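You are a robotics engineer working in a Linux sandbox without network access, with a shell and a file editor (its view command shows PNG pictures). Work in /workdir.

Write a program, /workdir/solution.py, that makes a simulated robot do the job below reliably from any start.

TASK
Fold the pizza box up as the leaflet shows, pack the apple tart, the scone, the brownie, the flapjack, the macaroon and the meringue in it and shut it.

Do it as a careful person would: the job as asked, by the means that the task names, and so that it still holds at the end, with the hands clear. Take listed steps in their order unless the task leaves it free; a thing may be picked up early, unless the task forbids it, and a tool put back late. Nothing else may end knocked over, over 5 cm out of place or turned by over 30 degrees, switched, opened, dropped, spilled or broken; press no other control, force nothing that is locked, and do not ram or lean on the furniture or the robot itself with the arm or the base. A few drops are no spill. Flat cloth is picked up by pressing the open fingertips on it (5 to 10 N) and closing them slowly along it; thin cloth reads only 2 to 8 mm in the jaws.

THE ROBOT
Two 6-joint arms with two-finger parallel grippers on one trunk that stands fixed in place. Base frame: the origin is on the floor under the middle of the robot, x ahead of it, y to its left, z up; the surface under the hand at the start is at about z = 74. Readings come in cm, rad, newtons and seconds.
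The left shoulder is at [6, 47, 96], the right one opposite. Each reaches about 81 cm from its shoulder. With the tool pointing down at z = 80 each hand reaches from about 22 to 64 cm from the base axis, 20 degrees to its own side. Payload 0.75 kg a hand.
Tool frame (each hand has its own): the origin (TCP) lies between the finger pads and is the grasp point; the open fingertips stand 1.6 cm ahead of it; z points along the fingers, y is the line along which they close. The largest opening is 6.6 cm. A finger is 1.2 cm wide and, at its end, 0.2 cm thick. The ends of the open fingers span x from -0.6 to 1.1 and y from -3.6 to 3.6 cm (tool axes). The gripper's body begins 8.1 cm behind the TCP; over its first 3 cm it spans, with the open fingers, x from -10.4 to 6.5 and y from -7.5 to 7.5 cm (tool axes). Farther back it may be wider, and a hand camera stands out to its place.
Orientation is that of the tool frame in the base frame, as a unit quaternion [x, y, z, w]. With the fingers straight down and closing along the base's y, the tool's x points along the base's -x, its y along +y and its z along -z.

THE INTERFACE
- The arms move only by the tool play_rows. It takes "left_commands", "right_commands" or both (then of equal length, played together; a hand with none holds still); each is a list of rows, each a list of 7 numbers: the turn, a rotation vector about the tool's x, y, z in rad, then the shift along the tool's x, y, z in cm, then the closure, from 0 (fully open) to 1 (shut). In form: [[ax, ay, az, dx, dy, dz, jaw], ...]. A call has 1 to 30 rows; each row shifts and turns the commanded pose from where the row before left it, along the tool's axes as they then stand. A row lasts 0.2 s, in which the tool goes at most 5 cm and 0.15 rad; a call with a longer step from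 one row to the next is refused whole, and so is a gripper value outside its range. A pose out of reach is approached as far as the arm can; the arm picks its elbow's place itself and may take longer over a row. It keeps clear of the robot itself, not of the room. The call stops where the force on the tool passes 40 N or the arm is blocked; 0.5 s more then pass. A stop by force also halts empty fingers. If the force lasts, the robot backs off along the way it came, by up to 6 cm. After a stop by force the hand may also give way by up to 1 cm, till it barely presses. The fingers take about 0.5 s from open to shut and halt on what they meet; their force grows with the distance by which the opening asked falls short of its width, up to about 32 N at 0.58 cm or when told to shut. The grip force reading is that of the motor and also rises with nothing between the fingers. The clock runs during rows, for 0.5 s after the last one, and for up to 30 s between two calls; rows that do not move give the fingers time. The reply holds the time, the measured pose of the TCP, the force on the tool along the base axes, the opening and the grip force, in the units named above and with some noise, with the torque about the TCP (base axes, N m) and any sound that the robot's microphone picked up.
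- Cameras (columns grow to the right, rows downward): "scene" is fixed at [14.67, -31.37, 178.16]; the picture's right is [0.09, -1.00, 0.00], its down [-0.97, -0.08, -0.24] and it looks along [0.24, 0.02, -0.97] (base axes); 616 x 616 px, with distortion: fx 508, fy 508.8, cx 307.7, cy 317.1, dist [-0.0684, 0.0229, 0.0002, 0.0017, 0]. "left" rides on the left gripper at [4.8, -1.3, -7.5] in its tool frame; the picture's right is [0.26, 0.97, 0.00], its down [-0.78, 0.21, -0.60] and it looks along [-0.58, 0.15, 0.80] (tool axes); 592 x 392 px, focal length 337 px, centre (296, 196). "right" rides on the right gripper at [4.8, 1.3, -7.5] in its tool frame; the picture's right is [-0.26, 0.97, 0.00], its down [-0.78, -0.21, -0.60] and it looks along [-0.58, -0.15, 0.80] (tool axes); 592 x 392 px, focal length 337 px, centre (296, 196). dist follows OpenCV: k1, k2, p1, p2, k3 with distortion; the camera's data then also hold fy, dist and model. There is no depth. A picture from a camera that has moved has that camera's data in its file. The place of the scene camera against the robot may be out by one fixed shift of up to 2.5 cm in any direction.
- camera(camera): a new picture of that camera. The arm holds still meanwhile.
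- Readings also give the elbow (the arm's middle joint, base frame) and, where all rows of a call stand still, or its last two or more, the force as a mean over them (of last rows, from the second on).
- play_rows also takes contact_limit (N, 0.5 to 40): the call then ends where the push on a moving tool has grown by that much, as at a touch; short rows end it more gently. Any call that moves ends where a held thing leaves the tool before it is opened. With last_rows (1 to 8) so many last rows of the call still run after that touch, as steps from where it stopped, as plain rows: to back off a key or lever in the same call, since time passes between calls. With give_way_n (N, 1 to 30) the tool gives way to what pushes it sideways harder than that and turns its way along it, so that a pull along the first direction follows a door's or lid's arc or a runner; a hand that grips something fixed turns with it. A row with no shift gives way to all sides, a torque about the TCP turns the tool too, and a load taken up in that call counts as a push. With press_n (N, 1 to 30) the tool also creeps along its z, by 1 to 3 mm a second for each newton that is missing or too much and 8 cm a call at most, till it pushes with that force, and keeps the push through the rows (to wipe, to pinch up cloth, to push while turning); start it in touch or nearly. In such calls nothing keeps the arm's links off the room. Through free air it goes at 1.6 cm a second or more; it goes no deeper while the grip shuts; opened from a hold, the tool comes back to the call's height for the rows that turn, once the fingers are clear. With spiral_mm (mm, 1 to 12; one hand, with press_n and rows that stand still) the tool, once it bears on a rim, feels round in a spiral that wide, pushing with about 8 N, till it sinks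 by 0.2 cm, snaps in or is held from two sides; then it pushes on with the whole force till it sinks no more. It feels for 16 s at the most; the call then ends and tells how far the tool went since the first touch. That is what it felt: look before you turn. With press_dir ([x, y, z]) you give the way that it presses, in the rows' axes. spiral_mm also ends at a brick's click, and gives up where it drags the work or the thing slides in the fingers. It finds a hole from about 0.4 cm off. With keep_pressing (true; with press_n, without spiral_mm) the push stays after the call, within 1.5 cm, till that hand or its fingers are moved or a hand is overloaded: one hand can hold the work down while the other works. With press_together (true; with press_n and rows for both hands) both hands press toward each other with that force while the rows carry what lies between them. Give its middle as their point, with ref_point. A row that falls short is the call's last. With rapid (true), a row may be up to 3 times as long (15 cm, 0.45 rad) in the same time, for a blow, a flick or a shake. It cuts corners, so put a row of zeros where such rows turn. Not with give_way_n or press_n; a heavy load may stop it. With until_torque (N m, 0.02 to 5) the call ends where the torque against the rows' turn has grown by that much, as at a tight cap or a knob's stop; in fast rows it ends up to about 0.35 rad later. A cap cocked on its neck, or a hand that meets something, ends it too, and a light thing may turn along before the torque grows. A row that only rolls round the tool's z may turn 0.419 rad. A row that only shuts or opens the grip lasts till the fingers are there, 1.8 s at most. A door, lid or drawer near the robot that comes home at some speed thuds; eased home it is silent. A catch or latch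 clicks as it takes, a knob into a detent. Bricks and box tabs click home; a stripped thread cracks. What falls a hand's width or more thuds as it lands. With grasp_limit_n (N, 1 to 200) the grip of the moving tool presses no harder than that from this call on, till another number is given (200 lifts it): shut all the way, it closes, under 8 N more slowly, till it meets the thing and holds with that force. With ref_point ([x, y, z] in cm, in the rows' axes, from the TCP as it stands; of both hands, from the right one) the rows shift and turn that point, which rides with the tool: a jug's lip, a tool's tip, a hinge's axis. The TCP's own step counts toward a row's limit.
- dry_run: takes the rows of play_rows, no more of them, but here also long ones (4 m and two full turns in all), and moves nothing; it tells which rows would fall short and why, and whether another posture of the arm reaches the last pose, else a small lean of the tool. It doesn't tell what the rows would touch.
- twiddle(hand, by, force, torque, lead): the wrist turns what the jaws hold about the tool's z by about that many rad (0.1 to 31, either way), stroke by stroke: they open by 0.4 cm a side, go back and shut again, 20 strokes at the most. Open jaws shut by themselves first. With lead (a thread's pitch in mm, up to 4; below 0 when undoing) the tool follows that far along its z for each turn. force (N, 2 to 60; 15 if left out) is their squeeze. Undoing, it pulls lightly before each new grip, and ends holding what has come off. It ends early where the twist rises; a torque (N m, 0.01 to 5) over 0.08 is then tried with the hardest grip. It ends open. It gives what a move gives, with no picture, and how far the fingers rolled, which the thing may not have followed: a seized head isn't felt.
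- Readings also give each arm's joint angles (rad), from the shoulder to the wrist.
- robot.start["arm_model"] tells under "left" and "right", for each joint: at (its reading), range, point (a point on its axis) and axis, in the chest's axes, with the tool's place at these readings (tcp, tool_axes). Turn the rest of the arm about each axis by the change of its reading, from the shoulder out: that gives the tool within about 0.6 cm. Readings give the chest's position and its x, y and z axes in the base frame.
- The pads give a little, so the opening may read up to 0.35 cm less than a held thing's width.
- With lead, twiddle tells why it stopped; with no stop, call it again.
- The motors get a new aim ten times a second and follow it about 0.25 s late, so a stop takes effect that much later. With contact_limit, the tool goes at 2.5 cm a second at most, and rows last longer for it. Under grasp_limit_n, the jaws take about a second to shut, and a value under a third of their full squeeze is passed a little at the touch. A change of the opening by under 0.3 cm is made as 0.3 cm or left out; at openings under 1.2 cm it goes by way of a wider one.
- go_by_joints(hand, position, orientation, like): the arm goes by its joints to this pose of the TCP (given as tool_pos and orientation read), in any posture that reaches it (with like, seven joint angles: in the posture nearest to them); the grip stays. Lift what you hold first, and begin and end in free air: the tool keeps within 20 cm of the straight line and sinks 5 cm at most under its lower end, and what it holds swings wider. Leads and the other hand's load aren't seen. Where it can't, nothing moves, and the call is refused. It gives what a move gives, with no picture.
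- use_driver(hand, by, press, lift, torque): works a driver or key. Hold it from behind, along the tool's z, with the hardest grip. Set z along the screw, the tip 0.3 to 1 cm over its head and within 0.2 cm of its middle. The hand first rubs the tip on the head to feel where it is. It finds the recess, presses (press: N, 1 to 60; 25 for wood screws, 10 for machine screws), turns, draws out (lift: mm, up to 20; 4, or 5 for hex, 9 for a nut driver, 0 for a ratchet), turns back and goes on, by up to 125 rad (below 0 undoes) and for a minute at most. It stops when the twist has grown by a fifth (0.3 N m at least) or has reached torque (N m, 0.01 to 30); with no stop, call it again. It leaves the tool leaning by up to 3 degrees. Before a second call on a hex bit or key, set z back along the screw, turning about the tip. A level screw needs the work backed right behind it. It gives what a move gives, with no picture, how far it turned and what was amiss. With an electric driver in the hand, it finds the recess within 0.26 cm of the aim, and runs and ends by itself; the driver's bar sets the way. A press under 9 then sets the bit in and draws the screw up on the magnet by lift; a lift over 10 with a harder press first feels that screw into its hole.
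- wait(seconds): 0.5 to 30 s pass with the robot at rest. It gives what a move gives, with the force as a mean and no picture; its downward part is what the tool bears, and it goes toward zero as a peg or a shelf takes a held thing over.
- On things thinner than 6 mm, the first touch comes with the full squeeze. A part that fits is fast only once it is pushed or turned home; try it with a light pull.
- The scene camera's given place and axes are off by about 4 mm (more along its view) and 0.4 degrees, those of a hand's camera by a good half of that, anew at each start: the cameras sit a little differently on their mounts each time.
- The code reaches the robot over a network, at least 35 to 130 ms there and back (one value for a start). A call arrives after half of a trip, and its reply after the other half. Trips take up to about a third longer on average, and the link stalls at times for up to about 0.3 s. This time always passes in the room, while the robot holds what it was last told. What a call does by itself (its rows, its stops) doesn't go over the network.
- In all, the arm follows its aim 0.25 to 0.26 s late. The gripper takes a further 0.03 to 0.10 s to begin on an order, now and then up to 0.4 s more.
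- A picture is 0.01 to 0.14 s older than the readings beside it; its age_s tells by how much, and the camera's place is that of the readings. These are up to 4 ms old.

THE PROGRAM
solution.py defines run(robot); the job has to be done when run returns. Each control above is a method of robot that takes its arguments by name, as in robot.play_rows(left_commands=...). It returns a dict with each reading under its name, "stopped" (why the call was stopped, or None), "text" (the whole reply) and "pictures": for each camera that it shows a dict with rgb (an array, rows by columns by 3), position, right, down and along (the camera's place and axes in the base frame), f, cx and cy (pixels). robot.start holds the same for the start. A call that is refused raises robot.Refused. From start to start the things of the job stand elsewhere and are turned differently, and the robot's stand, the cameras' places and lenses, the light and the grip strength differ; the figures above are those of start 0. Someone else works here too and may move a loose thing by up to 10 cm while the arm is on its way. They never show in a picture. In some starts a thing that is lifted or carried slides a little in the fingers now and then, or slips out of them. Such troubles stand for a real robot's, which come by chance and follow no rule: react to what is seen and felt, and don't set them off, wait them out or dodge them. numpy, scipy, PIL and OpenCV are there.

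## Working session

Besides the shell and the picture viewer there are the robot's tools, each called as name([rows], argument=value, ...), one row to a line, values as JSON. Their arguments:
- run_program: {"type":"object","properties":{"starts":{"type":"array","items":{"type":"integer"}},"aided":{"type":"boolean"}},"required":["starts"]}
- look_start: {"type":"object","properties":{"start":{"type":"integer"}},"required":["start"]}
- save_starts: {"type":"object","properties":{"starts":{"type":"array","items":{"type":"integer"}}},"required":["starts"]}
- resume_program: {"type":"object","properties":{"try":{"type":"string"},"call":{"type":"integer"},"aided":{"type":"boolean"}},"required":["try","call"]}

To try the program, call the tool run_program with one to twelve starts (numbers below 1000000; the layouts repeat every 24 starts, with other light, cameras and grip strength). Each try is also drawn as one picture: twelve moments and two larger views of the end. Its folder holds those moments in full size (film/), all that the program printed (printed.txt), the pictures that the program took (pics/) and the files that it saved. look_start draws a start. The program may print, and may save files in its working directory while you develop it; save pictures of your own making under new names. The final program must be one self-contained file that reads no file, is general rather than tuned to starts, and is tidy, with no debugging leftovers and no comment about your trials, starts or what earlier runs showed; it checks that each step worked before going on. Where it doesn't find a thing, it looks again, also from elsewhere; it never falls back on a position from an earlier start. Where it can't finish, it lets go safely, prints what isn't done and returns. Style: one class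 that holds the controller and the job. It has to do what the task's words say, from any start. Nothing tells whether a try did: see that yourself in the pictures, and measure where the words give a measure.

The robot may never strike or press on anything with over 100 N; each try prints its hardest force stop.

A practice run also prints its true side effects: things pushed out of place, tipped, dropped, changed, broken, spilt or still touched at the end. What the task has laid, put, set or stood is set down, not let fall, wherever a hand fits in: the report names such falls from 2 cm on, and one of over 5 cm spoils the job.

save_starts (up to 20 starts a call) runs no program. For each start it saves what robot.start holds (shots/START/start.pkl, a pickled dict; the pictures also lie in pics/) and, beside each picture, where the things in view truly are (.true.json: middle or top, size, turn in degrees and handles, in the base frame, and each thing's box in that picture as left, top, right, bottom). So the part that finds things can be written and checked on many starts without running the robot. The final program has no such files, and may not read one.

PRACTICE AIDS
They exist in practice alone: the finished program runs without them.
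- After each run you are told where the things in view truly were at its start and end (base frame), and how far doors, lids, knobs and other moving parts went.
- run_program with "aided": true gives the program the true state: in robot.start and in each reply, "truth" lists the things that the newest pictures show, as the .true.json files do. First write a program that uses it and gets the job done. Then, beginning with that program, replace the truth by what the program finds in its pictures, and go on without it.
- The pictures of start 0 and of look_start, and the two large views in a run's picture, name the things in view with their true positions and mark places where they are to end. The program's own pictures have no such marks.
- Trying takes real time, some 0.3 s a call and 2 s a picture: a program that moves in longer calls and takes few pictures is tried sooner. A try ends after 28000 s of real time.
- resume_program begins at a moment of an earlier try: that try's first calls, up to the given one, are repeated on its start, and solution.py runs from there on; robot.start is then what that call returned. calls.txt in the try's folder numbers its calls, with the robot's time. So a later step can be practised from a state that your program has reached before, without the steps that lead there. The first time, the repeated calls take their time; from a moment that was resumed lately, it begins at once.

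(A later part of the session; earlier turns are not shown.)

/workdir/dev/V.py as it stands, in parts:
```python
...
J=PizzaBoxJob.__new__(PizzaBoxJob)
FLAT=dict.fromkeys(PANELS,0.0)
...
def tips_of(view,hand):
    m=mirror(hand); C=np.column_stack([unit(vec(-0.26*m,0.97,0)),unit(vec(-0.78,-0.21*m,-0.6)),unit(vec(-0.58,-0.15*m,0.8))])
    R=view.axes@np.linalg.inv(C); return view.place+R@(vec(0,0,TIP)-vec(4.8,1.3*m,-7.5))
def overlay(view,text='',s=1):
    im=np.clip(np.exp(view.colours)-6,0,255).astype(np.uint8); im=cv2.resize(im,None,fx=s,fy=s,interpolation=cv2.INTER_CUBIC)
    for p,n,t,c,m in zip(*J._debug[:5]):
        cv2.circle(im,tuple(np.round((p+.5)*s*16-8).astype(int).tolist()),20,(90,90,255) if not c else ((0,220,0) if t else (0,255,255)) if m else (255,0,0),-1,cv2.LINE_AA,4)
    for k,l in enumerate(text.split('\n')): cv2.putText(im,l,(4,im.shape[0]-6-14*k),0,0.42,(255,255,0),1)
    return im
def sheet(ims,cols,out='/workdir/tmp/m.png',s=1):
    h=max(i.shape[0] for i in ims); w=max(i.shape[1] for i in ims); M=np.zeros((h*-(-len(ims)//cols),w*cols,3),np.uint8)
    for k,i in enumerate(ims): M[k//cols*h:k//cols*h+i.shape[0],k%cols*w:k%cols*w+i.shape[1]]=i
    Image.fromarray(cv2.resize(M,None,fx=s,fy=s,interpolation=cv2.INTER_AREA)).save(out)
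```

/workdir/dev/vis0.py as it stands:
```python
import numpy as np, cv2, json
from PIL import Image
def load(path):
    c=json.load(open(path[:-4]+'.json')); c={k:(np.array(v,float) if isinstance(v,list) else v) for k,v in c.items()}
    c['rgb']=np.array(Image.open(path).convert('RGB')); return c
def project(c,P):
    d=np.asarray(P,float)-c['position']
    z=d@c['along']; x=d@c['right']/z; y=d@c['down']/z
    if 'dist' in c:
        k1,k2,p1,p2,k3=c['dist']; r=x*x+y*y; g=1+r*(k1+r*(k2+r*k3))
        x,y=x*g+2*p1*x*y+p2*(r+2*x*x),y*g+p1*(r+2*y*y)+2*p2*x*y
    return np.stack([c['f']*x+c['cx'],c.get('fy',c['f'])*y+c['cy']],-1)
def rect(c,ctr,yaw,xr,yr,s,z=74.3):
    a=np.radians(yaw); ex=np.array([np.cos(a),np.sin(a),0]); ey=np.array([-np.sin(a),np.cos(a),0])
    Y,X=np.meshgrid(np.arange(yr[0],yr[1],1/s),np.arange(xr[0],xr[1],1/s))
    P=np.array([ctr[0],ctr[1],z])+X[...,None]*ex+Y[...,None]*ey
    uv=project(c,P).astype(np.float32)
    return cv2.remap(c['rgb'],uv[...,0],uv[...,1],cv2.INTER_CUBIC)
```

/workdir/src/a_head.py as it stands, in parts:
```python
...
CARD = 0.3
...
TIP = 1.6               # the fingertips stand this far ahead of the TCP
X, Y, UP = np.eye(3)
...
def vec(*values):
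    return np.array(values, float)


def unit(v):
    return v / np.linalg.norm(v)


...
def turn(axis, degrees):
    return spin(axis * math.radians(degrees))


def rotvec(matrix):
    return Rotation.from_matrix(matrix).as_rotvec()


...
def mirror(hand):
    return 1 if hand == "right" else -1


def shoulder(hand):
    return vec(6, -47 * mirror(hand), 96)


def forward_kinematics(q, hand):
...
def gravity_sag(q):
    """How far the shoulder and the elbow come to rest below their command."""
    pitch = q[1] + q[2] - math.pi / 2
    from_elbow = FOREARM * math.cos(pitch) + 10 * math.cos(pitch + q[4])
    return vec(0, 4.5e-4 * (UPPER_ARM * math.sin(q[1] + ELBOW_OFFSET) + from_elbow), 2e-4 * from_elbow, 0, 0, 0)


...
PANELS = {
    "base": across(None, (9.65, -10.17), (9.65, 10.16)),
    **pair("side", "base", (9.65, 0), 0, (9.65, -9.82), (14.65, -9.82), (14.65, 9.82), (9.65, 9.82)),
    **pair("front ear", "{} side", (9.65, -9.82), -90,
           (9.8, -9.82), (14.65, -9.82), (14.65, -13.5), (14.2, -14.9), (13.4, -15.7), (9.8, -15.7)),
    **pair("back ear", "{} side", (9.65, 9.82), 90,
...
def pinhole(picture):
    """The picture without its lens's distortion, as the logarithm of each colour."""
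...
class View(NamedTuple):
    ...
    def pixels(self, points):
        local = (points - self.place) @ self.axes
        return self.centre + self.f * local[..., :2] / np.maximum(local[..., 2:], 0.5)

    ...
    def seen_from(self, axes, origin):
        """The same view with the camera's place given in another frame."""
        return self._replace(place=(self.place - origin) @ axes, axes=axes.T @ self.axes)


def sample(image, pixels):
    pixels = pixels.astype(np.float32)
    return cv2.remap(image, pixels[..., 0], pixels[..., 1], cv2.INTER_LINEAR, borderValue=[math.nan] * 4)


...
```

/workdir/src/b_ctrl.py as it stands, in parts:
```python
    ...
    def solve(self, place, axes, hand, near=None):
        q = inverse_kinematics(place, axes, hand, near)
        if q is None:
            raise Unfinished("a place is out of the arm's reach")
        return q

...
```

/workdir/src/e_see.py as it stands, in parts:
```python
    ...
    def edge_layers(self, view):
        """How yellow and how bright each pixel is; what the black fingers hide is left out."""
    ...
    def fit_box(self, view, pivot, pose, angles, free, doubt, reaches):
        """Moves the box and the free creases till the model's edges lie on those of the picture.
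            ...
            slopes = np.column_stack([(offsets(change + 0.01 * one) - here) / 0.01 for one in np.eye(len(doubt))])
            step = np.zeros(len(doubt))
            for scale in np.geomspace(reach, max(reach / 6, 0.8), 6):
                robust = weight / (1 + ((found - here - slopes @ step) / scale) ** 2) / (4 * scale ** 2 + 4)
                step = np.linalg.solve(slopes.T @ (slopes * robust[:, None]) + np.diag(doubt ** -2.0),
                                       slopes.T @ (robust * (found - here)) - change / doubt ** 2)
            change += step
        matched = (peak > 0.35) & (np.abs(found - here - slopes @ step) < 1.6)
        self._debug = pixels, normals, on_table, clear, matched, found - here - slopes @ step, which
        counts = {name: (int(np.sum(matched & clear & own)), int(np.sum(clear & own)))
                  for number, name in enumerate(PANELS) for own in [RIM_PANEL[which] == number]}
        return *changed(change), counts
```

```bash
cd /workdir; cat > tmp/cal1.py <<'EOF'
exec(open('/workdir/dev/V.py').read())
import pickle,time
allres={}
for st in (21,5,14):
    D=pickle.load(open(f'runs/078_start{st}/calib.pkl','rb'))
    ims=[];res=[]
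    for k,d in enumerate(D):
        v=pinhole(d['pic']); c,yaw=d['box']; piv=tips_of(v,d['hand'])
        pose,ang,cnt=J.fit_box(v,piv,(turn(UP,yaw),c),FLAT,[],vec(1.5,1.5,0.7,3,3,4),(40,24,12,6,4,4))
        m=sum(a for a,b in cnt.values()); n=sum(b for a,b in cnt.values())
        # true = T(read): maps read-frame box to the true box
        R=turn(UP,yaw)@pose[0].T; tipt=c+R@(piv-pose[1])
        print(st,k,d['hand'][0],'q',d['q'],'tip err',tipt-piv,'rot',np.degrees(rotvec(R)),m,n)
        ims.append(overlay(v,f'{k} {m}/{n}'))
    sheet(ims[:12],3,f'tmp/m{st}.png',0.8)
print(D[0]['chest'], D[0]['pic'].keys())
EOF
python3 tmp/cal1.py
```

```text
21 0 r q [ 0.27  0.94  0.7   0.4   1.83 -0.28] tip err [0.23 0.25 0.56] rot [ 4.49 -0.47 -4.62] 61 74
21 1 r q [ 0.54  0.67  1.14 -0.09  1.85  0.55] tip err [-0.65  0.97 -0.47] rot [ 4.84 -1.38 -4.27] 209 236
21 2 r q [0.27 0.71 1.05 0.   1.37 0.25] tip err [0.26 0.76 0.25] rot [ 4.4  -0.85 -5.18] 51 54
21 3 r q [ 0.15  0.11  1.77 -0.    1.26  1.27] tip err [0.27 0.89 0.27] rot [ 4.42 -2.55 -4.89] 153 166
21 4 r q [ 0.27 -0.37  2.32 -0.45  0.83 -0.12] tip err [-0.4   1.14  0.19] rot [ 5.91 -1.41 -4.01] 123 155
21 5 r q [-0.33  0.49  1.48  0.    1.18 -0.02] tip err [-0.05  0.08  0.19] rot [ 2.12 -4.4  -4.92] 71 90
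21 6 r q [0.7  0.46 1.28 0.   1.4  2.01] tip err [-0.27  0.77  0.53] rot [ 5.75 -0.09 -4.34] 192 227
21 7 r q [ 0.73  0.3   1.69 -0.4   0.73  2.12] tip err [-0.13  0.38  0.79] rot [ 6.52  1.52 -3.8 ] 169 209
21 8 r q [0.62 0.96 0.4  0.   1.78 2.23] tip err [-0.35  0.3   0.43] rot [ 5.78 -0.39 -3.42] 147 169
21 9 r q [ 0.43  0.06  2.16 -0.31  0.79 -1.46] tip err [-0.43  0.23  0.17] rot [ 5.11 -0.97 -4.8 ] 100 111
21 10 r q [0.29 0.7  1.03 0.   1.41 0.41] tip err [0.46 0.91 0.15] rot [ 4.31 -0.51 -5.24] 51 56
21 11 r q [-0.83  0.27  1.65  0.38  1.58 -1.88] tip err [-0.01 -0.94  0.35] rot [ 0.66 -3.41 -5.76] 230 249
21 12 r q [-0.23  0.42  1.48  0.27  1.21 -0.7 ] tip err [ 0.12 -0.22  0.23] rot [ 3.76 -3.88 -5.62] 90 101
21 13 r q [-0.28  0.5   1.41  0.    1.23  0.67] tip err [-0.    0.77  0.13] rot [ 1.06 -5.09 -4.69] 70 82
21 14 r q [0.71 0.26 1.63 0.   1.25 0.98] tip err [-0.47  0.86  0.45] rot [ 5.63  0.3  -4.63] 182 202
21 15 r q [-0.26  0.67  0.88  0.51  1.71 -1.98] tip err [ 0.21 -1.09  0.47] rot [ 4.13 -2.23 -4.3 ] 128 146
21 16 r q [ 0.5   0.53  1.38  0.01  1.23 -0.91] tip err [0.17 0.25 0.52] rot [ 5.67  0.91 -4.04] 59 74
21 17 r q [0.43 0.25 1.81 0.   1.08 1.76] tip err [-0.03  0.88 -0.1 ] rot [ 4.31 -1.52 -5.36] 112 124
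21 18 r q [ 0.17  0.73  0.95  0.    1.45 -1.29] tip err [-0.09  0.27  0.29] rot [ 4.32 -1.64 -4.5 ] 80 81
21 19 r q [ 0.6   0.58  1.23 -0.34  1.74  1.58] tip err [-0.45  1.21 -0.69] rot [ 5.05 -0.78 -3.48] 164 169
21 20 r q [ 0.01 -0.02  1.89  0.04  1.   -0.01] tip err [-0.    0.6   0.53] rot [ 4.56 -3.16 -5.14] 130 132
21 21 r q [0.7  0.29 1.64 0.   1.21 1.01] tip err [-0.6   0.76  0.14] rot [ 5.78 -0.4  -4.74] 147 167
21 22 r q [ 0.53  0.73  0.84 -0.    1.56  0.59] tip err [ 0.29  0.87 -0.03] rot [ 4.8   0.36 -3.91] 49 65
21 23 r q [ 0.02  0.2   1.91  0.6   1.07 -1.29] tip err [ 0.43 -0.53  0.65] rot [ 3.5  -1.48 -6.68] 97 101
21 24 r q [ 0.66  0.13  1.91 -0.27  1.02  2.4 ] tip err [-0.36  1.01 -0.3 ] rot [ 5.02 -0.01 -4.66] 126 137
21 25 l q [ 0.99  0.77  0.98 -0.01  0.87 -1.09] tip err [-0.    0.15  0.03] rot [-2.61  3.72  3.49] 227 260
21 26 l q [ 1.26  0.91  0.48 -0.28  1.31  1.05] tip err [0.02 0.24 0.03] rot [-1.74  3.7   2.45] 122 135
21 27 l q [ 0.85  0.94  0.47  0.13  1.23 -1.93] tip err [-0.29  0.39  0.11] rot [-2.92  3.64  2.28] 244 255
21 28 l q [ 1.29  0.96  0.61 -0.35  1.19  0.85] tip err [ 0.16  0.08 -0.18] rot [-1.63  3.61  3.52] 188 219
21 29 l q [ 1.2   0.92  0.62 -0.4   1.27 -0.09] tip err [-0.16  0.24 -0.14] rot [-2.13  3.55  3.11] 271 309
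21 30 l q [ 1.24  0.76  0.87 -0.14  1.01  1.13] tip err [0.21 0.15 0.18] rot [-1.6   3.96  3.23] 154 176
21 31 l q [ 1.27  0.93  0.68 -0.41  1.19  0.01] tip err [-0.05  0.22 -0.23] rot [-1.98  3.7   3.41] 306 344
21 32 l q [ 1.02  0.78  0.81 -0.17  1.06 -1.32] tip err [-0.26  0.25 -0.28] rot [-2.79  3.53  3.01] 222 237
21 33 l q [ 1.01  0.81  0.73 -0.11  1.08 -1.57] tip err [-0.18  0.28 -0.05] rot [-2.56  3.82  2.81] 226 244
21 34 l q [ 1.21  0.57  1.09 -0.41  1.13 -0.27] tip err [-0.03  0.29 -0.24] rot [-2.23  3.63  3.37] 335 360
5 0 r q [ 0.25  0.69  1.17  0.38  1.64 -0.4 ] tip err [ 0.03 -0.51  0.56] rot [ 1.79  1.97 -4.47] 66 79
5 1 r q [ 0.55  0.49  1.46 -0.08  1.72  0.59] tip err [-0.33  0.01  0.08] rot [-0.31 -0.33 -4.84] 182 237
5 2 r q [-0.07  0.43  1.5   0.56  1.1   1.63] tip err [0.22 0.07 0.57] rot [ 2.8   2.42 -4.22] 94 111
5 3 r q [0.02 0.01 2.1  0.   1.02 1.03] tip err [-0.1   0.57 -0.31] rot [ 0.69  0.83 -5.33] 125 143
5 4 r q [ 0.04  0.55  1.25 -0.    1.34  1.45] tip err [0.09 0.32 0.1 ] rot [ 1.59  1.21 -5.26] 139 163
5 5 r q [-0.54  0.49  1.36  0.    1.29 -2.29] tip err [-0.04  0.5   0.07] rot [ 2.34 -0.06 -5.45] 231 252
5 6 r q [ 0.75  0.14  1.84 -0.    1.16  1.16] tip err [-0.09 -0.34  0.3 ] rot [ 1.14  1.81 -5.14] 147 197
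5 7 r q [ 0.39  0.65  1.23  0.    1.26 -1.31] tip err [-0.21 -0.59  0.27] rot [ 2.81  1.34 -5.61] 51 68
5 8 r q [ 0.57  0.2   1.68 -0.    1.26 -0.11] tip err [-0.32 -0.17  0.26] rot [ 1.57  1.39 -5.57] 85 101
5 9 r q [ 0.16 -0.17  2.16 -0.    1.15 -1.3 ] tip err [-0.04 -0.26  0.04] rot [ 2.54  1.31 -5.3 ] 132 139
5 10 r q [ 0.38  0.43  1.6  -0.18  0.9   1.67] tip err [ 0.09 -0.01 -0.04] rot [ 2.18  1.41 -5.79] 132 139
5 11 r q [-0.24  0.05  2.09 -0.01  0.99 -1.74] tip err [-0.34  0.45  0.1 ] rot [ 1.95  0.05 -6.26] 165 189
5 12 r q [-0.34  0.67  1.31  0.52  1.33  0.85] tip err [-0.04  0.23  0.45] rot [ 3.04  0.13 -4.8 ] 57 80
5 13 r q [ 0.34 -0.45  2.43 -0.56  1.03  1.12] tip err [-0.05  0.98 -0.11] rot [ 1.97 -0.06 -6.2 ] 121 130
5 14 r q [ 0.2  -0.64  2.6   0.23  0.7  -2.02] tip err [-0.01  0.01  0.25] rot [ 3.16  2.15 -4.5 ] 124 128
5 15 r q [0.52 0.74 0.99 0.   1.4  1.53] tip err [-0.05 -0.33  0.42] rot [ 1.84  1.75 -4.84] 111 152
5 16 r q [ 1.08  0.7   0.95 -0.36  1.87  0.84] tip err [-0.19 -0.37  0.12] rot [ 1.03 -0.28 -4.63] 225 245
5 17 r q [ 0.23 -0.2   2.24 -0.01  1.1  -0.77] tip err [-0.27  0.12 -0.24] rot [ 2.32  0.76 -5.74] 130 142
5 18 r q [0.34 0.58 1.12 0.01 1.45 1.22] tip err [0.09 0.25 0.12] rot [ 1.38  1.77 -5.03] 151 176
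5 19 r q [-0.23 -0.14  2.17 -0.01  1.11 -1.01] tip err [-0.08  0.6  -0.09] rot [ 2.25  0.13 -5.91] 148 175
5 20 r q [0.   0.33 1.53 0.   1.28 0.26] tip err [-0.55  0.63  0.36] rot [ 1.72 -0.13 -5.47] 91 100
5 21 r q [-0.37  0.39  1.62  0.01  1.13  0.68] tip err [-0.56  1.03  0.05] rot [ 0.32 -1.74 -4.69] 69 79
5 22 r q [ 0.73  0.15  1.86 -0.    1.14  1.11] tip err [-0.04 -0.3   0.43] rot [ 1.13  2.05 -5.16] 153 200
5 23 r q [ 0.34  0.38  1.53  0.02  0.97 -2.26] tip err [ 0.22 -0.6   0.27] rot [ 3.04  2.56 -5.08] 80 95
5 24 r q [ 0.18  0.08  2.19  0.65  0.55 -2.77] tip err [ 0.28 -0.43  0.36] rot [ 3.28  2.85 -4.93] 76 84
5 25 r q [-0.37 -0.08  2.15  0.43  1.4  -0.78] tip err [0.21 0.5  0.16] rot [ 2.03  1.36 -4.93] 191 226
5 26 l q [ 1.12  0.78  0.84 -0.18  1.03 -1.31] tip err [-0.04  0.14  0.22] rot [ 2.93 -3.42 -3.94] 231 245
5 27 l q [ 0.75  0.6   1.07  0.4   1.13 -1.56] tip err [-0.46  0.26 -0.27] rot [ 2.54 -3.25 -3.96] 281 295
5 28 l q [ 1.03  0.57  1.19  0.04  0.85 -0.07] tip err [-0.25  0.04  0.24] rot [ 2.75 -3.36 -4.34] 210 235
5 29 l q [1.17 0.94 0.58 0.02 1.09 1.01] tip err [-0.34 -0.38  0.47] rot [ 2.55 -3.79 -3.53] 126 141
5 30 l q [ 1.03  0.77  0.99  0.05  0.87 -0.1 ] tip err [-0.38  0.03  0.14] rot [ 2.74 -3.4  -4.26] 203 234
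5 31 l q [ 1.34  0.76  0.91 -0.42  1.13  0.01] tip err [-0.27 -0.14  0.3 ] rot [ 2.67 -3.79 -3.93] 319 343
5 32 l q [ 1.07  0.79  0.77 -0.11  1.06 -1.57] tip err [0.22 0.18 0.21] rot [ 2.87 -3.02 -3.8 ] 205 220
5 33 l q [ 1.28  0.56  1.11 -0.4   1.13 -0.27] tip err [-0.11 -0.03  0.35] rot [ 2.82 -3.57 -4.05] 334 348
5 34 l q [ 1.27  0.75  0.82 -0.34  1.15  0.56] tip err [-0.15 -0.14  0.49] rot [ 2.71 -3.47 -3.83] 165 182
14 0 r q [ 0.28  0.65  1.25  0.37  1.61 -0.42] tip err [-0.21 -0.53  0.44] rot [-1.87  0.17  2.46] 74 88
14 1 r q [ 0.51  0.53  1.39 -0.08  1.74  0.58] tip err [ 0.58 -0.13  0.37] rot [-2.45  0.66  2.34] 136 147
14 2 r q [0.01 0.48 1.41 0.55 1.12 1.67] tip err [-0.19  0.16 -0.38] rot [-2.54  0.75  3.16] 66 70
14 3 r q [0.02 0.14 1.92 0.01 1.07 1.01] tip err [ 0.04 -0.   -0.04] rot [-2.84  1.19  3.18] 120 135
14 4 r q [ 0.11  0.72  0.96 -0.    1.46  1.45] tip err [ 0.33 -0.    0.24] rot [-2.82  1.49  2.04] 139 158
14 5 r q [-0.42  0.75  0.88  0.    1.51 -2.27] tip err [-0.12  0.76  0.25] rot [-1.99  2.53  2.09] 181 204
14 6 r q [0.75 0.1  1.9  0.01 1.15 1.16] tip err [ 0.7  -0.5   0.36] rot [-2.68 -0.02  2.99] 198 209
14 7 r q [ 0.46  0.64  1.25 -0.01  1.25 -1.31] tip err [-0.1  -0.88  0.38] rot [-1.35 -0.22  1.98] 58 67
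14 8 r q [ 0.62  0.16  1.74  0.01  1.24 -0.09] tip err [-0.  -0.2  0.1] rot [-2.94 -0.78  2.04] 86 99
14 9 r q [ 0.02 -0.53  2.53  0.19  0.93 -0.79] tip err [-0.16  0.19 -0.16] rot [-2.64  1.16  2.77] 160 168
14 10 r q [ 0.28  0.07  1.9   0.04  0.92 -0.06] tip err [ 0.12 -0.21 -0.25] rot [-2.53  0.24  3.02] 92 98
14 11 r q [ 0.32  0.02  2.29 -0.7   0.88 -0.42] tip err [0.33 0.27 0.62] rot [-3.25  1.09  2.73] 94 103
14 12 r q [-0.24  0.82  1.03  0.51  1.43  0.93] tip err [ 0.07  0.12 -0.08] rot [-0.82  1.67  2.9 ] 73 88
14 13 r q [ 0.27 -0.26  2.28 -0.56  0.92  0.98] tip err [0.61 0.25 0.2 ] rot [-3.66  0.55  1.61] 117 120
14 14 r q [ 0.13 -0.7   2.63  0.29  0.73 -2.13] tip err [ 0.05 -0.83  0.15] rot [-2.84  1.66  3.77] 120 122
14 15 r q [0.58 0.72 1.03 0.   1.39 1.52] tip err [ 0.67 -0.51  0.01] rot [-3.04  0.28  2.16] 144 162
14 16 r q [ 1.13  0.67  1.   -0.35  1.86  0.86] tip err [0.86 0.14 0.29] rot [-2.78 -1.33  1.02] 207 222
14 17 r q [ 0.21 -0.15  2.2  -0.    1.09 -0.77] tip err [ 0.14 -0.32 -0.1 ] rot [-2.25  0.96  3.08] 126 131
14 18 r q [0.39 0.65 0.99 0.   1.5  1.22] tip err [0.24 0.1  0.22] rot [-3.06  0.4   2.07] 154 157
14 19 r q [-0.2   0.02  2.   -0.01  1.13 -1.01] tip err [-0.25  0.41 -0.18] rot [-2.13  1.2   2.74] 160 178
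14 20 r q [0.07 0.48 1.3  0.   1.37 0.27] tip err [0.25 0.22 0.3 ] rot [-2.69  1.65  2.26] 86 96
14 21 r q [-0.26  0.61  1.25  0.    1.29  0.67] tip err [0.07 0.64 0.22] rot [-3.36  1.45  2.22] 72 75
14 22 r q [0.75 0.1  1.93 0.   1.11 1.13] tip err [ 0.62 -0.61  0.14] rot [-2.55 -0.38  3.13] 168 192
14 23 r q [ 0.39  0.38  1.53  0.03  0.97 -2.27] tip err [-0.29 -1.11  0.14] rot [-1.58 -0.13  1.86] 87 103
14 24 r q [ 0.21  0.04  2.24  0.66  0.55 -2.81] tip err [-0.56 -0.17 -0.3 ] rot [-1.34  0.76  3.8 ] 76 90
14 25 r q [-0.38 -0.04  2.1   0.44  1.4  -0.74] tip err [-0.31  0.22 -0.11] rot [-1.08  1.23  3.52] 192 217
14 26 l q [ 1.13  0.77  0.88 -0.17  1.01 -1.3 ] tip err [-0.68 -0.58  0.75] rot [-3.89  0.92  0.18] 209 222
14 27 l q [ 0.77  0.59  1.07  0.4   1.14 -1.56] tip err [ 0.   -0.23  0.97] rot [-3.92 -0.48  2.01] 272 281
14 28 l q [ 1.04  0.47  1.36  0.04  0.78 -0.07] tip err [-0.4  -0.35  0.91] rot [-3.99 -0.02  1.06] 226 243
14 29 l q [1.18 0.87 0.72 0.02 1.02 1.  ] tip err [-0.57 -0.65  0.88] rot [-3.97  0.63  0.57] 199 227
14 30 l q [1.04 0.85 0.69 0.15 1.11 0.88] tip err [ 0.12 -0.34  0.29] rot [-4.59 -0.29  0.25] 133 160
14 31 l q [ 0.98  0.73  1.04  0.33  0.95 -0.43] tip err [-0.11 -0.3   1.2 ] rot [-3.74 -0.22  1.95] 289 315
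14 32 l q [ 0.73  0.45  1.25  0.46  1.15 -1.07] tip err [ 0.13 -0.29  1.  ] rot [-3.82 -0.69  2.13] 314 333
14 33 l q [ 1.1   0.9   0.62 -0.23  1.14 -1.36] tip err [-0.58 -0.41  0.67] rot [-3.95  0.94 -0.37] 233 259
(None, None) dict_keys(['position', 'right', 'down', 'along', 'f', 'cx', 'cy', 'age_s', 'rgb'])
```

```bash
cd /workdir; sed -i 's/        self._debug = pixels, normals, on_table, clear, matched, found - here - slopes @ step, which/        self._debug = pixels, normals, on_table, clear, matched, found - here - slopes @ step, which, slopes.T @ (slopes * robust[:, None])/' src/e_see.py
cat > tmp/cal2.py <<'EOF'
exec(open('/workdir/dev/V.py').read())
import pickle,time
from scipy.optimize import least_squares
def CAM(hand):
    m=mirror(hand); C=np.column_stack([unit(vec(-0.26*m,0.97,0)),unit(vec(-0.78,-0.21*m,-0.6)),unit(vec(-0.58,-0.15*m,0.8))]); return C
OUT={}
for st in (21,5,14):
    D=pickle.load(open(f'runs/078_start{st}/calib.pkl','rb'))
    for k,d in enumerate(D):
        v=pinhole(d['pic']); c,yaw=d['box']; p,A=d['pose']; piv=p+TIP*A[:,2]
        pose,ang,cnt=J.fit_box(v,piv,(turn(UP,yaw),c),FLAT,[],vec(1.5,1.5,0.7,4,4,5),(40,24,12,6,4,4))
        pose,ang,cnt=J.fit_box(v,piv,pose,FLAT,[],vec(3,3,3,8,8,8),(6,4,4))
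        R=turn(UP,yaw)@pose[0].T; tipt=c+R@(piv-pose[1])
        info=J._debug[7]
        # convert the yaw about box origin into yaw about the pivot
        M=np.eye(6); M[:3,5]=-np.cross(UP,piv-pose[1])*math.pi/180
        d['err']=np.r_[tipt-piv,np.degrees(rotvec(R))]; d['cov']=np.linalg.inv(M.T@info@M+np.diag(vec(3,3,3,8,8,8)**-2.)); d['camrel']=(A.T@(v.place-p),A.T@v.axes); d['age']=d['pic']['age_s']
        del d['pic']
    OUT[st]=D
    print(st,np.sqrt(np.diag(D[0]['cov'])),np.sqrt(np.diag(D[1]['cov'])),D[0]['camrel'][0],D[5]['camrel'][0], D[0]['camrel'][1].round(3).tolist())
    print('fk diff',np.abs([forward_kinematics(d['q'],d['hand'])[0]-d['pose'][0] for d in D]).max(0))
pickle.dump(OUT,open('tmp/cal.pkl','wb'))
EOF
python3 tmp/cal2.py
cat > tmp/cal3.py <<'EOF'
exec(open('/workdir/dev/V.py').read())
import pickle
OUT=pickle.load(open('tmp/cal.pkl','rb'))
def jac(q,hand):
    p,A=forward_kinematics(q,hand); t=p+TIP*A[:,2]; Jm=[]
    for e in np.eye(6):
        p2,A2=forward_kinematics(q+1e-5*e,hand); Jm.append(np.r_[p2+TIP*A2[:,2]-t,np.degrees(rotvec(A2@A.T))]/1e-5*math.pi/180)
    return np.array(Jm).T,p,A
def design(d,terms):
    Jm,p,A=jac(d['q'],d['hand']); cols=[Jm]; pri=[np.full(6,4.)]; names=['o%d'%i for i in range(6)]
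    lever=A@(vec(0,0,TIP)-d['camrel'][0])
    if 'cam' in terms:
        cols.append(np.vstack([A,np.zeros((3,3))])); pri.append(np.full(3,0.2)); names+=['cx','cy','cz']
        cols.append(np.vstack([np.cross(A.T,lever).T*math.pi/180,A])); pri.append(np.full(3,0.25)); names+=['crx','cry','crz']
    if 'drag' in terms: cols.append(Jm*d['drag']); pri.append(np.full(6,0.5)); names+=['d%d'%i for i in range(6)]
    if 'sag' in terms:
        q=d['q']; s=gravity_sag(q); pitch=q[1]+q[2]-math.pi/2
        g=[Jm[2,1]/0.9,Jm[2,2]/0.5,Jm[2,3]/.3,Jm[2,4]/.3]
        cols.append(np.column_stack([Jm[:,1]*np.degrees(s[1]),Jm[:,2]*np.degrees(s[2]),Jm[:,3]*-g[2],Jm[:,4]*-g[3]])); pri.append(np.full(4,2)); names+=['s1','s2','s3','s4']
    if 'sign' in terms:
        cols.append(np.column_stack([Jm[:,3]*-np.tanh(Jm[2,3]/.02),Jm[:,4]*-np.tanh(Jm[2,4]/.02)])); pri.append(np.full(2,1)); names+=['g3','g4']
    if 'gain' in terms: cols.append(Jm*(d['q']-vec(0,0.3,1.5,0,1.2,0))); pri.append(np.full(6,1)); names+=['k%d'%i for i in range(6)]
    if 'base' in terms:
        t=p+TIP*A[:,2]-shoulder(d['hand'])
        cols.append(np.vstack([np.eye(3),np.zeros((3,3))])); pri.append(np.full(3,0.5)); names+=['bx','by','bz']
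        cols.append(np.vstack([np.cross(np.eye(3),t).T*math.pi/180,np.eye(3)])[:,:2]); pri.append(np.full(2,1)); names+=['brx','bry']
    return np.hstack(cols),np.concatenate(pri),names
if __name__=='__main__':
  for terms in ([],['cam'],['cam','drag'],['cam','sag'],['cam','sign'],['cam','gain'],['cam','base'],['cam','drag','sag','sign','gain','base']):
    print(terms)
    for st,D in OUT.items():
        for hand in ('right',):
            E=[d for d in D if d['hand']==hand]; H=0;g=0
            for d in E:
                M,pri,names=design(d,terms); W=np.linalg.inv(d['cov']+np.diag(vec(.1,.1,.1,.15,.15,.15)**2)); H=H+M.T@W@M; g=g+M.T@W@d['err']
            x=np.linalg.solve(H+np.diag(pri**-2.),g)
            r=np.array([d['err']-design(d,terms)[0]@x for d in E])
            print('  ',st,'rms',r.std(0),' '.join(f'{n}={v:.2f}' for n,v in zip(names,x)))
EOF
python3 tmp/cal3.py
```

```text
21 [0.92 0.75 0.39 1.94 2.26 1.49] [0.09 0.08 0.09 0.15 0.22 0.09] [ 4.73  1.25 -7.43] [ 4.75  1.32 -7.43] [[-0.256, -0.776, -0.577], [0.967, -0.205, -0.154], [0.001, -0.597, 0.802]]
fk diff [0.07 0.1  0.1 ]
5 [0.95 0.8  0.41 2.12 2.16 1.69] [0.1  0.09 0.11 0.17 0.28 0.1 ] [ 4.79  1.24 -7.44] [ 4.77  1.28 -7.41] [[-0.255, -0.776, -0.576], [0.967, -0.205, -0.152], [-0.0, -0.596, 0.803]]
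fk diff [0.09 0.08 0.08]
14 [0.84 0.71 0.33 1.63 1.94 1.56] [0.25 0.28 0.12 0.37 0.55 0.26] [ 4.8   1.21 -7.47] [ 4.77  1.31 -7.42] [[-0.256, -0.776, -0.576], [0.967, -0.205, -0.153], [0.001, -0.596, 0.803]]
fk diff [0.07 0.08 0.08]
[]
   21 rms [0.38 0.55 0.45 0.89 0.69 0.39] o0=-1.13 o1=-1.40 o2=1.80 o3=4.18 o4=-3.12 o5=2.55
   5 rms [0.26 0.49 0.31 0.79 0.66 0.44] o0=-0.77 o1=-0.06 o2=-0.27 o3=2.08 o4=0.94 o5=3.96
   14 rms [0.33 0.52 0.4  0.6  0.75 0.53] o0=0.91 o1=0.35 o2=-0.71 o3=-2.50 o4=1.40 o5=-1.03
['cam']
   21 rms [0.36 0.35 0.44 0.91 0.68 0.4 ] o0=-1.39 o1=-1.09 o2=1.42 o3=4.24 o4=-2.97 o5=2.24 cx=0.35 cy=0.00 cz=-0.21 crx=-0.41 cry=0.04 crz=0.02
   5 rms [0.25 0.49 0.31 0.75 0.65 0.42] o0=-0.79 o1=-0.12 o2=-0.30 o3=2.05 o4=1.05 o5=4.01 cx=-0.01 cy=0.08 cz=0.12 crx=-0.03 cry=-0.16 crz=0.01
   14 rms [0.25 0.5  0.42 0.61 0.76 0.53] o0=0.89 o1=0.25 o2=-0.64 o3=-2.56 o4=1.49 o5=-0.82 cx=-0.29 cy=0.26 cz=-0.00 crx=0.08 cry=0.16 crz=-0.04
['cam', 'drag']
   21 rms [0.37 0.34 0.38 0.93 0.8  0.35] o0=-1.43 o1=-1.33 o2=1.71 o3=4.32 o4=-3.09 o5=2.12 cx=0.28 cy=0.04 cz=-0.16 crx=-0.39 cry=0.04 crz=0.01 d0=0.17 d1=0.21 d2=-0.01 d3=-0.11 d4=0.08 d5=0.15
   5 rms [0.25 0.49 0.3  0.73 0.65 0.43] o0=-0.80 o1=-0.14 o2=-0.26 o3=2.07 o4=1.01 o5=3.99 cx=-0.01 cy=0.07 cz=0.11 crx=-0.04 cry=-0.13 crz=0.01 d0=0.03 d1=-0.03 d2=0.02 d3=0.09 d4=0.01 d5=-0.10
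   14 rms [0.25 0.49 0.4  0.58 0.72 0.54] o0=0.90 o1=0.53 o2=-0.78 o3=-2.59 o4=1.43 o5=-0.83 cx=-0.19 cy=0.24 cz=-0.14 crx=0.02 cry=0.10 crz=-0.03 d0=-0.11 d1=-0.16 d2=0.01 d3=0.06 d4=0.06 d5=-0.14
['cam', 'sag']
   21 rms [0.36 0.36 0.38 0.94 0.8  0.42] o0=-1.45 o1=-3.44 o2=2.49 o3=4.34 o4=-3.14 o5=2.14 cx=0.32 cy=0.05 cz=-0.10 crx=-0.40 cry=-0.04 crz=0.01 s1=1.63 s2=-1.85 s3=0.76 s4=0.10
   5 rms [0.25 0.49 0.3  0.72 0.62 0.44] o0=-0.80 o1=0.34 o2=-0.28 o3=2.07 o4=0.92 o5=3.98 cx=0.01 cy=0.07 cz=0.04 crx=-0.01 cry=-0.16 crz=0.01 s1=-0.32 s2=0.01 s3=-0.38 s4=-0.03
   14 rms [0.26 0.51 0.42 0.54 0.73 0.55] o0=0.87 o1=1.59 o2=-1.13 o3=-2.51 o4=1.34 o5=-0.89 cx=-0.24 cy=0.22 cz=-0.16 crx=0.12 cry=0.04 crz=-0.03 s1=-0.91 s2=1.17 s3=-0.51 s4=-0.44
['cam', 'sign']
   21 rms [0.34 0.34 0.44 0.9  0.66 0.43] o0=-1.46 o1=-1.13 o2=1.44 o3=4.32 o4=-2.95 o5=2.14 cx=0.37 cy=0.04 cz=-0.17 crx=-0.36 cry=-0.08 crz=0.02 g3=0.30 g4=-0.20
   5 rms [0.25 0.49 0.31 0.73 0.64 0.44] o0=-0.80 o1=-0.09 o2=-0.25 o3=2.06 o4=0.97 o5=3.99 cx=-0.00 cy=0.08 cz=0.08 crx=-0.04 cry=-0.13 crz=0.01 g3=-0.12 g4=0.01
   14 rms [0.25 0.5  0.42 0.6  0.76 0.54] o0=0.89 o1=0.26 o2=-0.59 o3=-2.57 o4=1.42 o5=-0.84 cx=-0.29 cy=0.25 cz=-0.04 crx=0.07 cry=0.18 crz=-0.04 g3=-0.10 g4=0.00
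['cam', 'gain']
   21 rms [0.31 0.43 0.39 0.97 0.86 0.36] o0=-1.74 o1=-2.08 o2=2.29 o3=4.25 o4=-3.16 o5=2.04 cx=0.09 cy=0.06 cz=0.11 crx=-0.54 cry=0.10 crz=0.00 k0=1.07 k1=0.53 k2=-0.55 k3=-0.42 k4=-0.21 k5=0.31
   5 rms [0.25 0.41 0.3  0.72 0.6  0.49] o0=-0.70 o1=0.00 o2=-0.02 o3=2.06 o4=0.66 o5=4.00 cx=0.05 cy=0.11 cz=-0.08 crx=0.01 cry=-0.19 crz=0.01 k0=-0.45 k1=-0.50 k2=-0.22 k3=0.26 k4=0.02 k5=-0.15
   14 rms [0.23 0.39 0.41 0.55 0.74 0.59] o0=1.02 o1=0.80 o2=-0.69 o3=-2.50 o4=1.12 o5=-0.92 cx=-0.16 cy=0.26 cz=-0.34 crx=0.15 cry=-0.00 crz=-0.04 k0=-0.78 k1=-0.76 k2=-0.07 k3=0.38 k4=0.31 k5=-0.13
['cam', 'base']
   21 rms [0.25 0.44 0.34 0.81 0.67 0.39] o0=-1.40 o1=-0.20 o2=-0.21 o3=4.08 o4=-2.88 o5=2.26 cx=0.06 cy=0.13 cz=-0.04 crx=-0.30 cry=-0.00 crz=-0.01 bx=-1.17 by=-0.33 bz=-0.02 brx=0.28 bry=0.09
   5 rms [0.27 0.4  0.3  0.75 0.65 0.44] o0=-0.62 o1=-0.53 o2=0.56 o3=1.98 o4=0.77 o5=4.18 cx=0.08 cy=0.11 cz=-0.02 crx=0.03 cry=-0.21 crz=0.01 bx=0.49 by=-0.09 bz=-0.01 brx=0.22 bry=0.05
   14 rms [0.24 0.42 0.42 0.62 0.74 0.55] o0=0.74 o1=-0.32 o2=0.65 o3=-2.46 o4=1.16 o5=-1.02 cx=-0.17 cy=0.16 cz=-0.18 crx=0.02 cry=0.06 crz=-0.03 bx=0.75 by=0.33 bz=0.11 brx=-0.16 bry=0.01
['cam', 'drag', 'sag', 'sign', 'gain', 'base']
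   21 rms [0.27 0.4  0.34 0.79 0.7  0.34] o0=-1.41 o1=0.25 o2=0.32 o3=4.15 o4=-3.04 o5=2.18 cx=0.11 cy=0.14 cz=-0.20 crx=-0.30 cry=-0.06 crz=-0.01 d0=0.08 d1=0.11 d2=0.08 d3=0.04 d4=0.04 d5=0.02 s1=-0.78 s2=-0.40 s3=0.36 s4=0.29 g3=-0.00 g4=-0.08 k0=-0.08 k1=0.24 k2=-0.26 k3=0.56 k4=0.11 k5=0.04 bx=-1.04 by=-0.29 bz=-0.20 brx=0.21 bry=0.28
   5 rms [0.28 0.37 0.3  0.73 0.71 0.42] o0=-0.60 o1=-0.75 o2=1.04 o3=1.93 o4=1.01 o5=4.21 cx=0.06 cy=0.11 cz=-0.09 crx=-0.01 cry=-0.20 crz=0.00 d0=0.10 d1=-0.02 d2=0.02 d3=0.02 d4=0.02 d5=-0.06 s1=-0.47 s2=-0.43 s3=-0.72 s4=0.36 g3=0.18 g4=0.04 k0=-0.04 k1=0.66 k2=-0.12 k3=-0.20 k4=0.21 k5=-0.02 bx=0.65 by=-0.06 bz=-0.33 brx=0.24 bry=0.18
   14 rms [0.26 0.38 0.43 0.58 0.75 0.52] o0=0.79 o1=-0.71 o2=0.97 o3=-2.47 o4=1.32 o5=-1.00 cx=-0.14 cy=0.16 cz=-0.34 crx=-0.00 cry=-0.00 crz=-0.03 d0=0.06 d1=0.00 d2=0.03 d3=0.03 d4=0.06 d5=-0.06 s1=-0.06 s2=-0.61 s3=-0.48 s4=0.02 g3=0.18 g4=-0.03 k0=-0.22 k1=0.30 k2=-0.01 k3=0.07 k4=-0.08 k5=0.02 bx=0.85 by=0.36 bz=-0.14 brx=-0.22 bry=0.26
```

```bash
cd /workdir; ls shots/9 shots/9/pics | head -20; python3 - <<'EOF'
import json,glob
f=glob.glob('shots/9/pics/*scene*.true.json')[0]
for t in json.load(open(f)): print(t)
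EOF
```

```text
shots/9:
pics
start.pkl

shots/9/pics:
000_left.json
000_left.png
000_left.true.json
000_right.json
000_right.png
000_right.true.json
000_scene.json
000_scene.png
000_scene.true.json
time_s
things
```

View /workdir/tmp/m14.png

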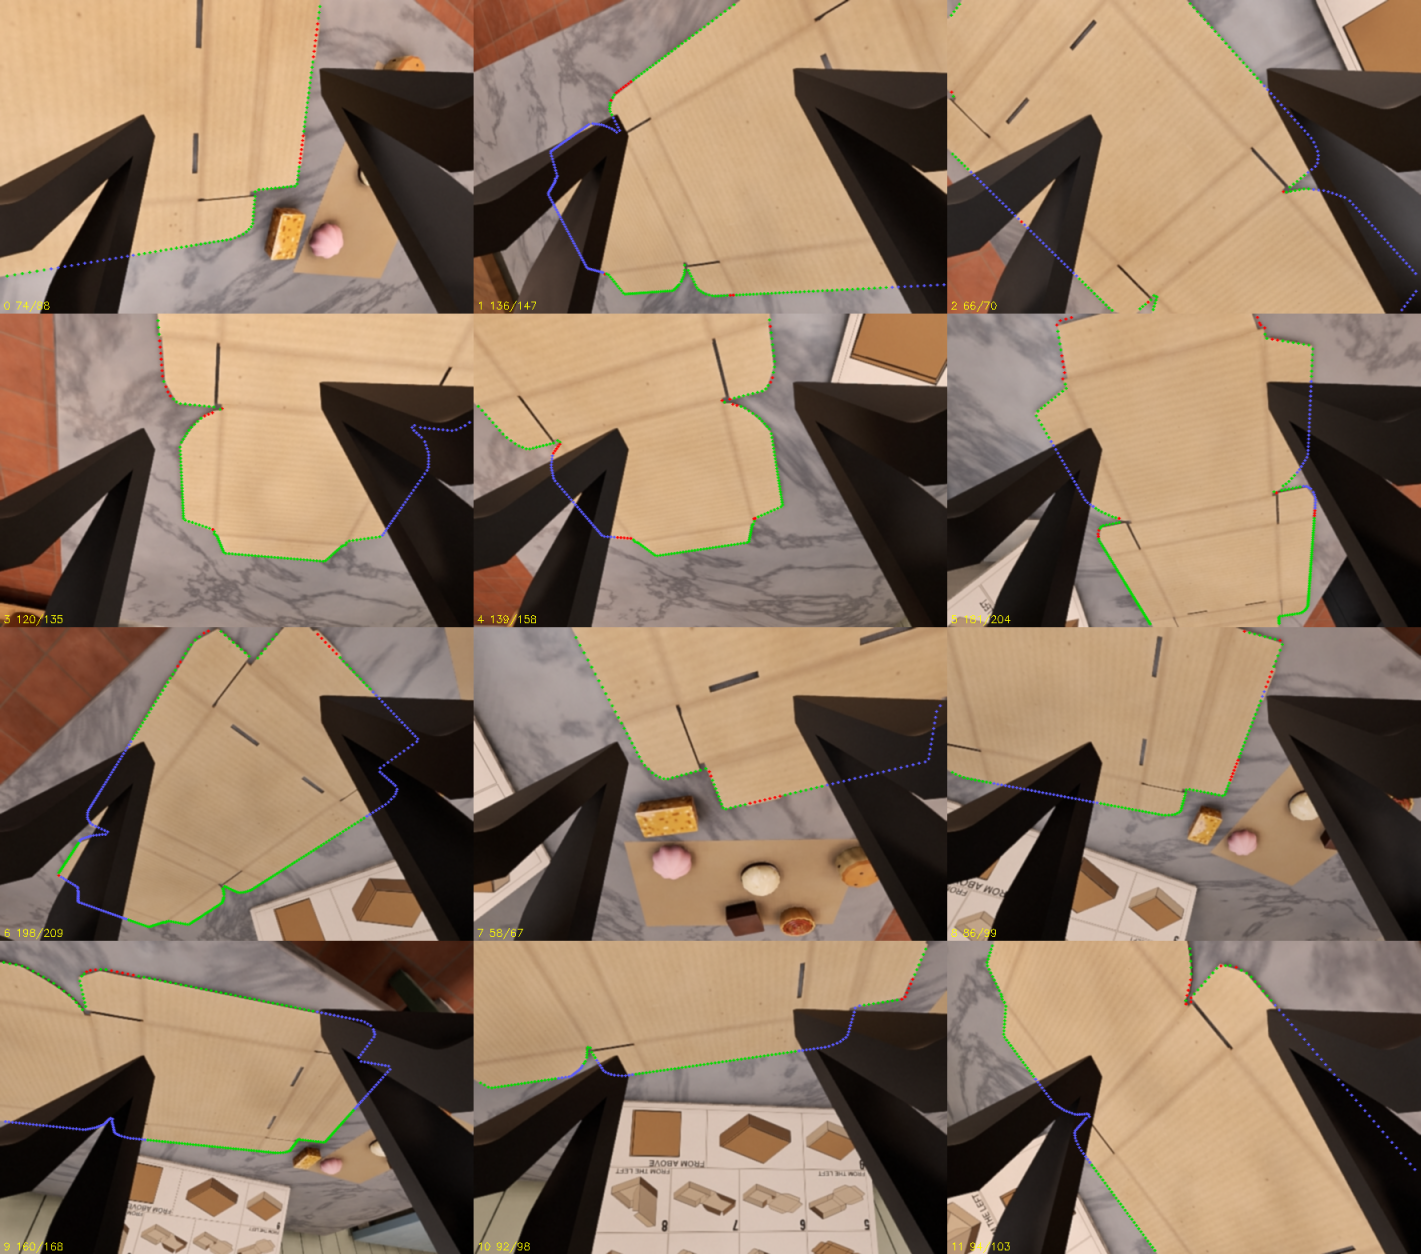

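```bash
cd /workdir; python3 - <<'EOF'
import json,glob
f=glob.glob('shots/9/pics/*scene*.true.json')[0]
for t in json.load(open(f))['things']: print({k:v for k,v in t.items() if k not in('box',)})
EOF
cat > tmp/mos.py <<'EOF'
exec(open('/workdir/dev/V.py').read())
import pickle
S=40; xs=np.arange(-16*S,16*S)/S; ys=np.arange(40*S,-23*S,-1)/S
G=np.stack([*np.meshgrid(xs,ys),np.full((len(ys),len(xs)),CARD)],-1)
acc=np.zeros(G.shape,np.float32); W=np.zeros(G.shape[:2],np.float32)
for st in (21,5,14):
    D=pickle.load(open(f'runs/078_start{st}/calib.pkl','rb'))
    for k,d in enumerate(D):
        v=pinhole(d['pic']); c,yaw=d['box']; p,A=d['pose']; piv=p+TIP*A[:,2]
        pose,ang,cnt=J.fit_box(v,piv,(turn(UP,yaw),c),FLAT,[],vec(1.5,1.5,0.7,4,4,5),(40,24,12,6,4,4))
        if sum(a for a,b in cnt.values())<110: continue
        w=v.seen_from(*pose); L=J.edge_layers(v); im=np.where(np.isfinite(L[...,:1]),v.colours,np.nan).astype(np.float32)
        r=sample(im,w.pixels(G)); rel=G-w.place; dist=np.linalg.norm(rel,axis=-1); wt=((-rel[...,2]/dist)**3/dist*25)**4*np.isfinite(r[...,0])
        acc+=np.nan_to_num(r)*wt[...,None]; W+=wt
im=np.clip((np.exp(acc/W[...,None])-6)*1.15,0,255).astype(np.uint8)
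np.save('tmp/mos.npy',im)
EOF
python3 tmp/mos.py
cat > tmp/mos2.py <<'EOF'
exec(open('/workdir/dev/V.py').read())
S=40; im=np.load('tmp/mos.npy'); im=((im.astype(float)+np.roll(im[:,::-1],1,1))/2).astype(np.uint8)
def crop(x0,x1,y0,y1,s=2):
    c=cv2.resize(im[int((40-y1)*S):int((40-y0)*S),int((x0+16)*S):int((x1+16)*S)],None,fx=s,fy=s,interpolation=cv2.INTER_CUBIC)
    P=lambda x,y:(int(((x-x0)*S*s+s/2-.5)*16),int(((y1-y)*S*s+s/2-.5)*16))
    for x in range(int(x0),int(x1)+1):
        for y in range(int(y0),int(y1)+1): cv2.circle(c,P(x,y),24,(0,0,255),-1,cv2.LINE_AA,4)
        cv2.putText(c,str(x),(P(x,0)[0]//16,12),0,0.45,(0,0,255),1)
    for y in range(int(y0),int(y1)+1): cv2.putText(c,str(y),(2,P(0,y)[1]//16),0,0.45,(0,0,255),1)
    for p in PANELS.values(): cv2.polylines(c,[np.array([P(*q) for q in p.outline])],True,(255,0,0),1,cv2.LINE_AA,4)
    return c
sheet([crop(0,16,-22,-8),crop(0,16,9,23)],2,s=0.7)
Image.fromarray(crop(0,16,28,40,1.5)).save('tmp/m1.png')
EOF
python3 tmp/mos2.py
```

```text
{'name': 'pizza box', 'centre': [51.5, -33.4, 74.1], 'size': [19.3, 20.3, 0.3], 'yaw': 176.0, 'tilt': 0, 'foot_top_z': [74.0, 74.3]}
{'name': 'apple tart', 'centre': [40.4, 6.2, 74.9], 'size': [4.6, 4.6, 1.8], 'yaw': -104.0, 'tilt': 0, 'foot_top_z': [74.0, 75.8]}
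{'name': 'pizza box inside', 'top': [51.5, -33.5, 74.3], 'size': [16.6, 16.6], 'yaw': 176.0}
{'name': 'scone', 'centre': [38.5, -1.5, 75.2], 'size': [4.3, 4.3, 2.5], 'yaw': -29.0, 'tilt': 0, 'foot_top_z': [74.0, 76.5]}
{'name': 'brownie', 'centre': [49.2, 6.7, 75.0], 'size': [4.0, 4.0, 2.1], 'yaw': -88.0, 'tilt': 0, 'foot_top_z': [74.0, 76.1]}
{'name': 'flapjack', 'centre': [49.5, 0.7, 74.9], 'size': [5.2, 3.0, 1.9], 'yaw': -17.0, 'tilt': 0, 'foot_top_z': [74.0, 75.9]}
{'name': 'macaroon', 'centre': [58.0, 3.3, 75.2], 'size': [4.2, 4.2, 2.5], 'yaw': -73.0, 'tilt': 0, 'foot_top_z': [74.0, 76.5]}
{'name': 'meringue', 'centre': [53.5, -8.6, 75.2], 'size': [4.2, 4.2, 2.5], 'yaw': -98.0, 'tilt': 0, 'foot_top_z': [74.0, 76.5]}
{'name': 'folded green t-shirt', 'centre': [45.6, 86.1, 77.0], 'size': [18.0, 19.9, 2.0], 'yaw': -89.0, 'tilt': 0, 'foot_top_z': [75.8, 78.3]}
{'name': 'folded blue t-shirt', 'centre': [46.1, 86.6, 75.0], 'size': [18.0, 19.9, 2.0], 'yaw': -91.0, 'tilt': 0, 'foot_top_z': [73.7, 76.2]}
{'name': 'pizza box right front ear', 'centre': [40.2, -19.8, 74.1], 'handles': [[40.8, -17.6, 74.1]], 'moves': 'turns', 'axis': [1.0, -0.07, 0.0], 'pivot': [40.0, -22.8, 74.1], 'now': -0.0, 'shut_open': [90.0, 0.0]}
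{'name': 'pizza box right side', 'centre': [39.4, -32.6, 74.1], 'moves': 'turns', 'axis': [0.07, 1.0, 0.0], 'pivot': [41.9, -32.7, 74.1], 'now': 0.0, 'shut_open': [90.0, 0.0]}
{'name': 'pizza box wall top', 'centre': [52.6, -17.9, 74.1], 'moves': 'turns', 'axis': [1.0, -0.07, 0.0], 'pivot': [52.5, -18.2, 74.1], 'now': -0.0, 'shut_open': [90.0, 0.0]}
{'name': 'pizza box inner wall', 'centre': [52.7, -15.1, 74.1], 'handles': [[52.9, -13.4, 74.1]], 'moves': 'turns', 'axis': [1.0, -0.07, 0.0], 'pivot': [52.6, -17.6, 74.1], 'now': 0.0, 'shut_open': [90.0, 0.0]}
{'name': 'pizza box front wall', 'centre': [52.4, -20.7, 74.1], 'moves': 'turns', 'axis': [1.0, -0.07, 0.0], 'pivot': [52.2, -23.2, 74.1], 'now': -0.0, 'shut_open': [90.0, 0.0]}
{'name': 'pizza box right back ear', 'centre': [38.6, -45.2, 74.1], 'handles': [[38.8, -47.3, 74.1]], 'moves': 'turns', 'axis': [-1.0, 0.07, 0.0], 'pivot': [38.7, -42.4, 74.1], 'now': 0.0, 'shut_open': [90.0, 0.0]}
```

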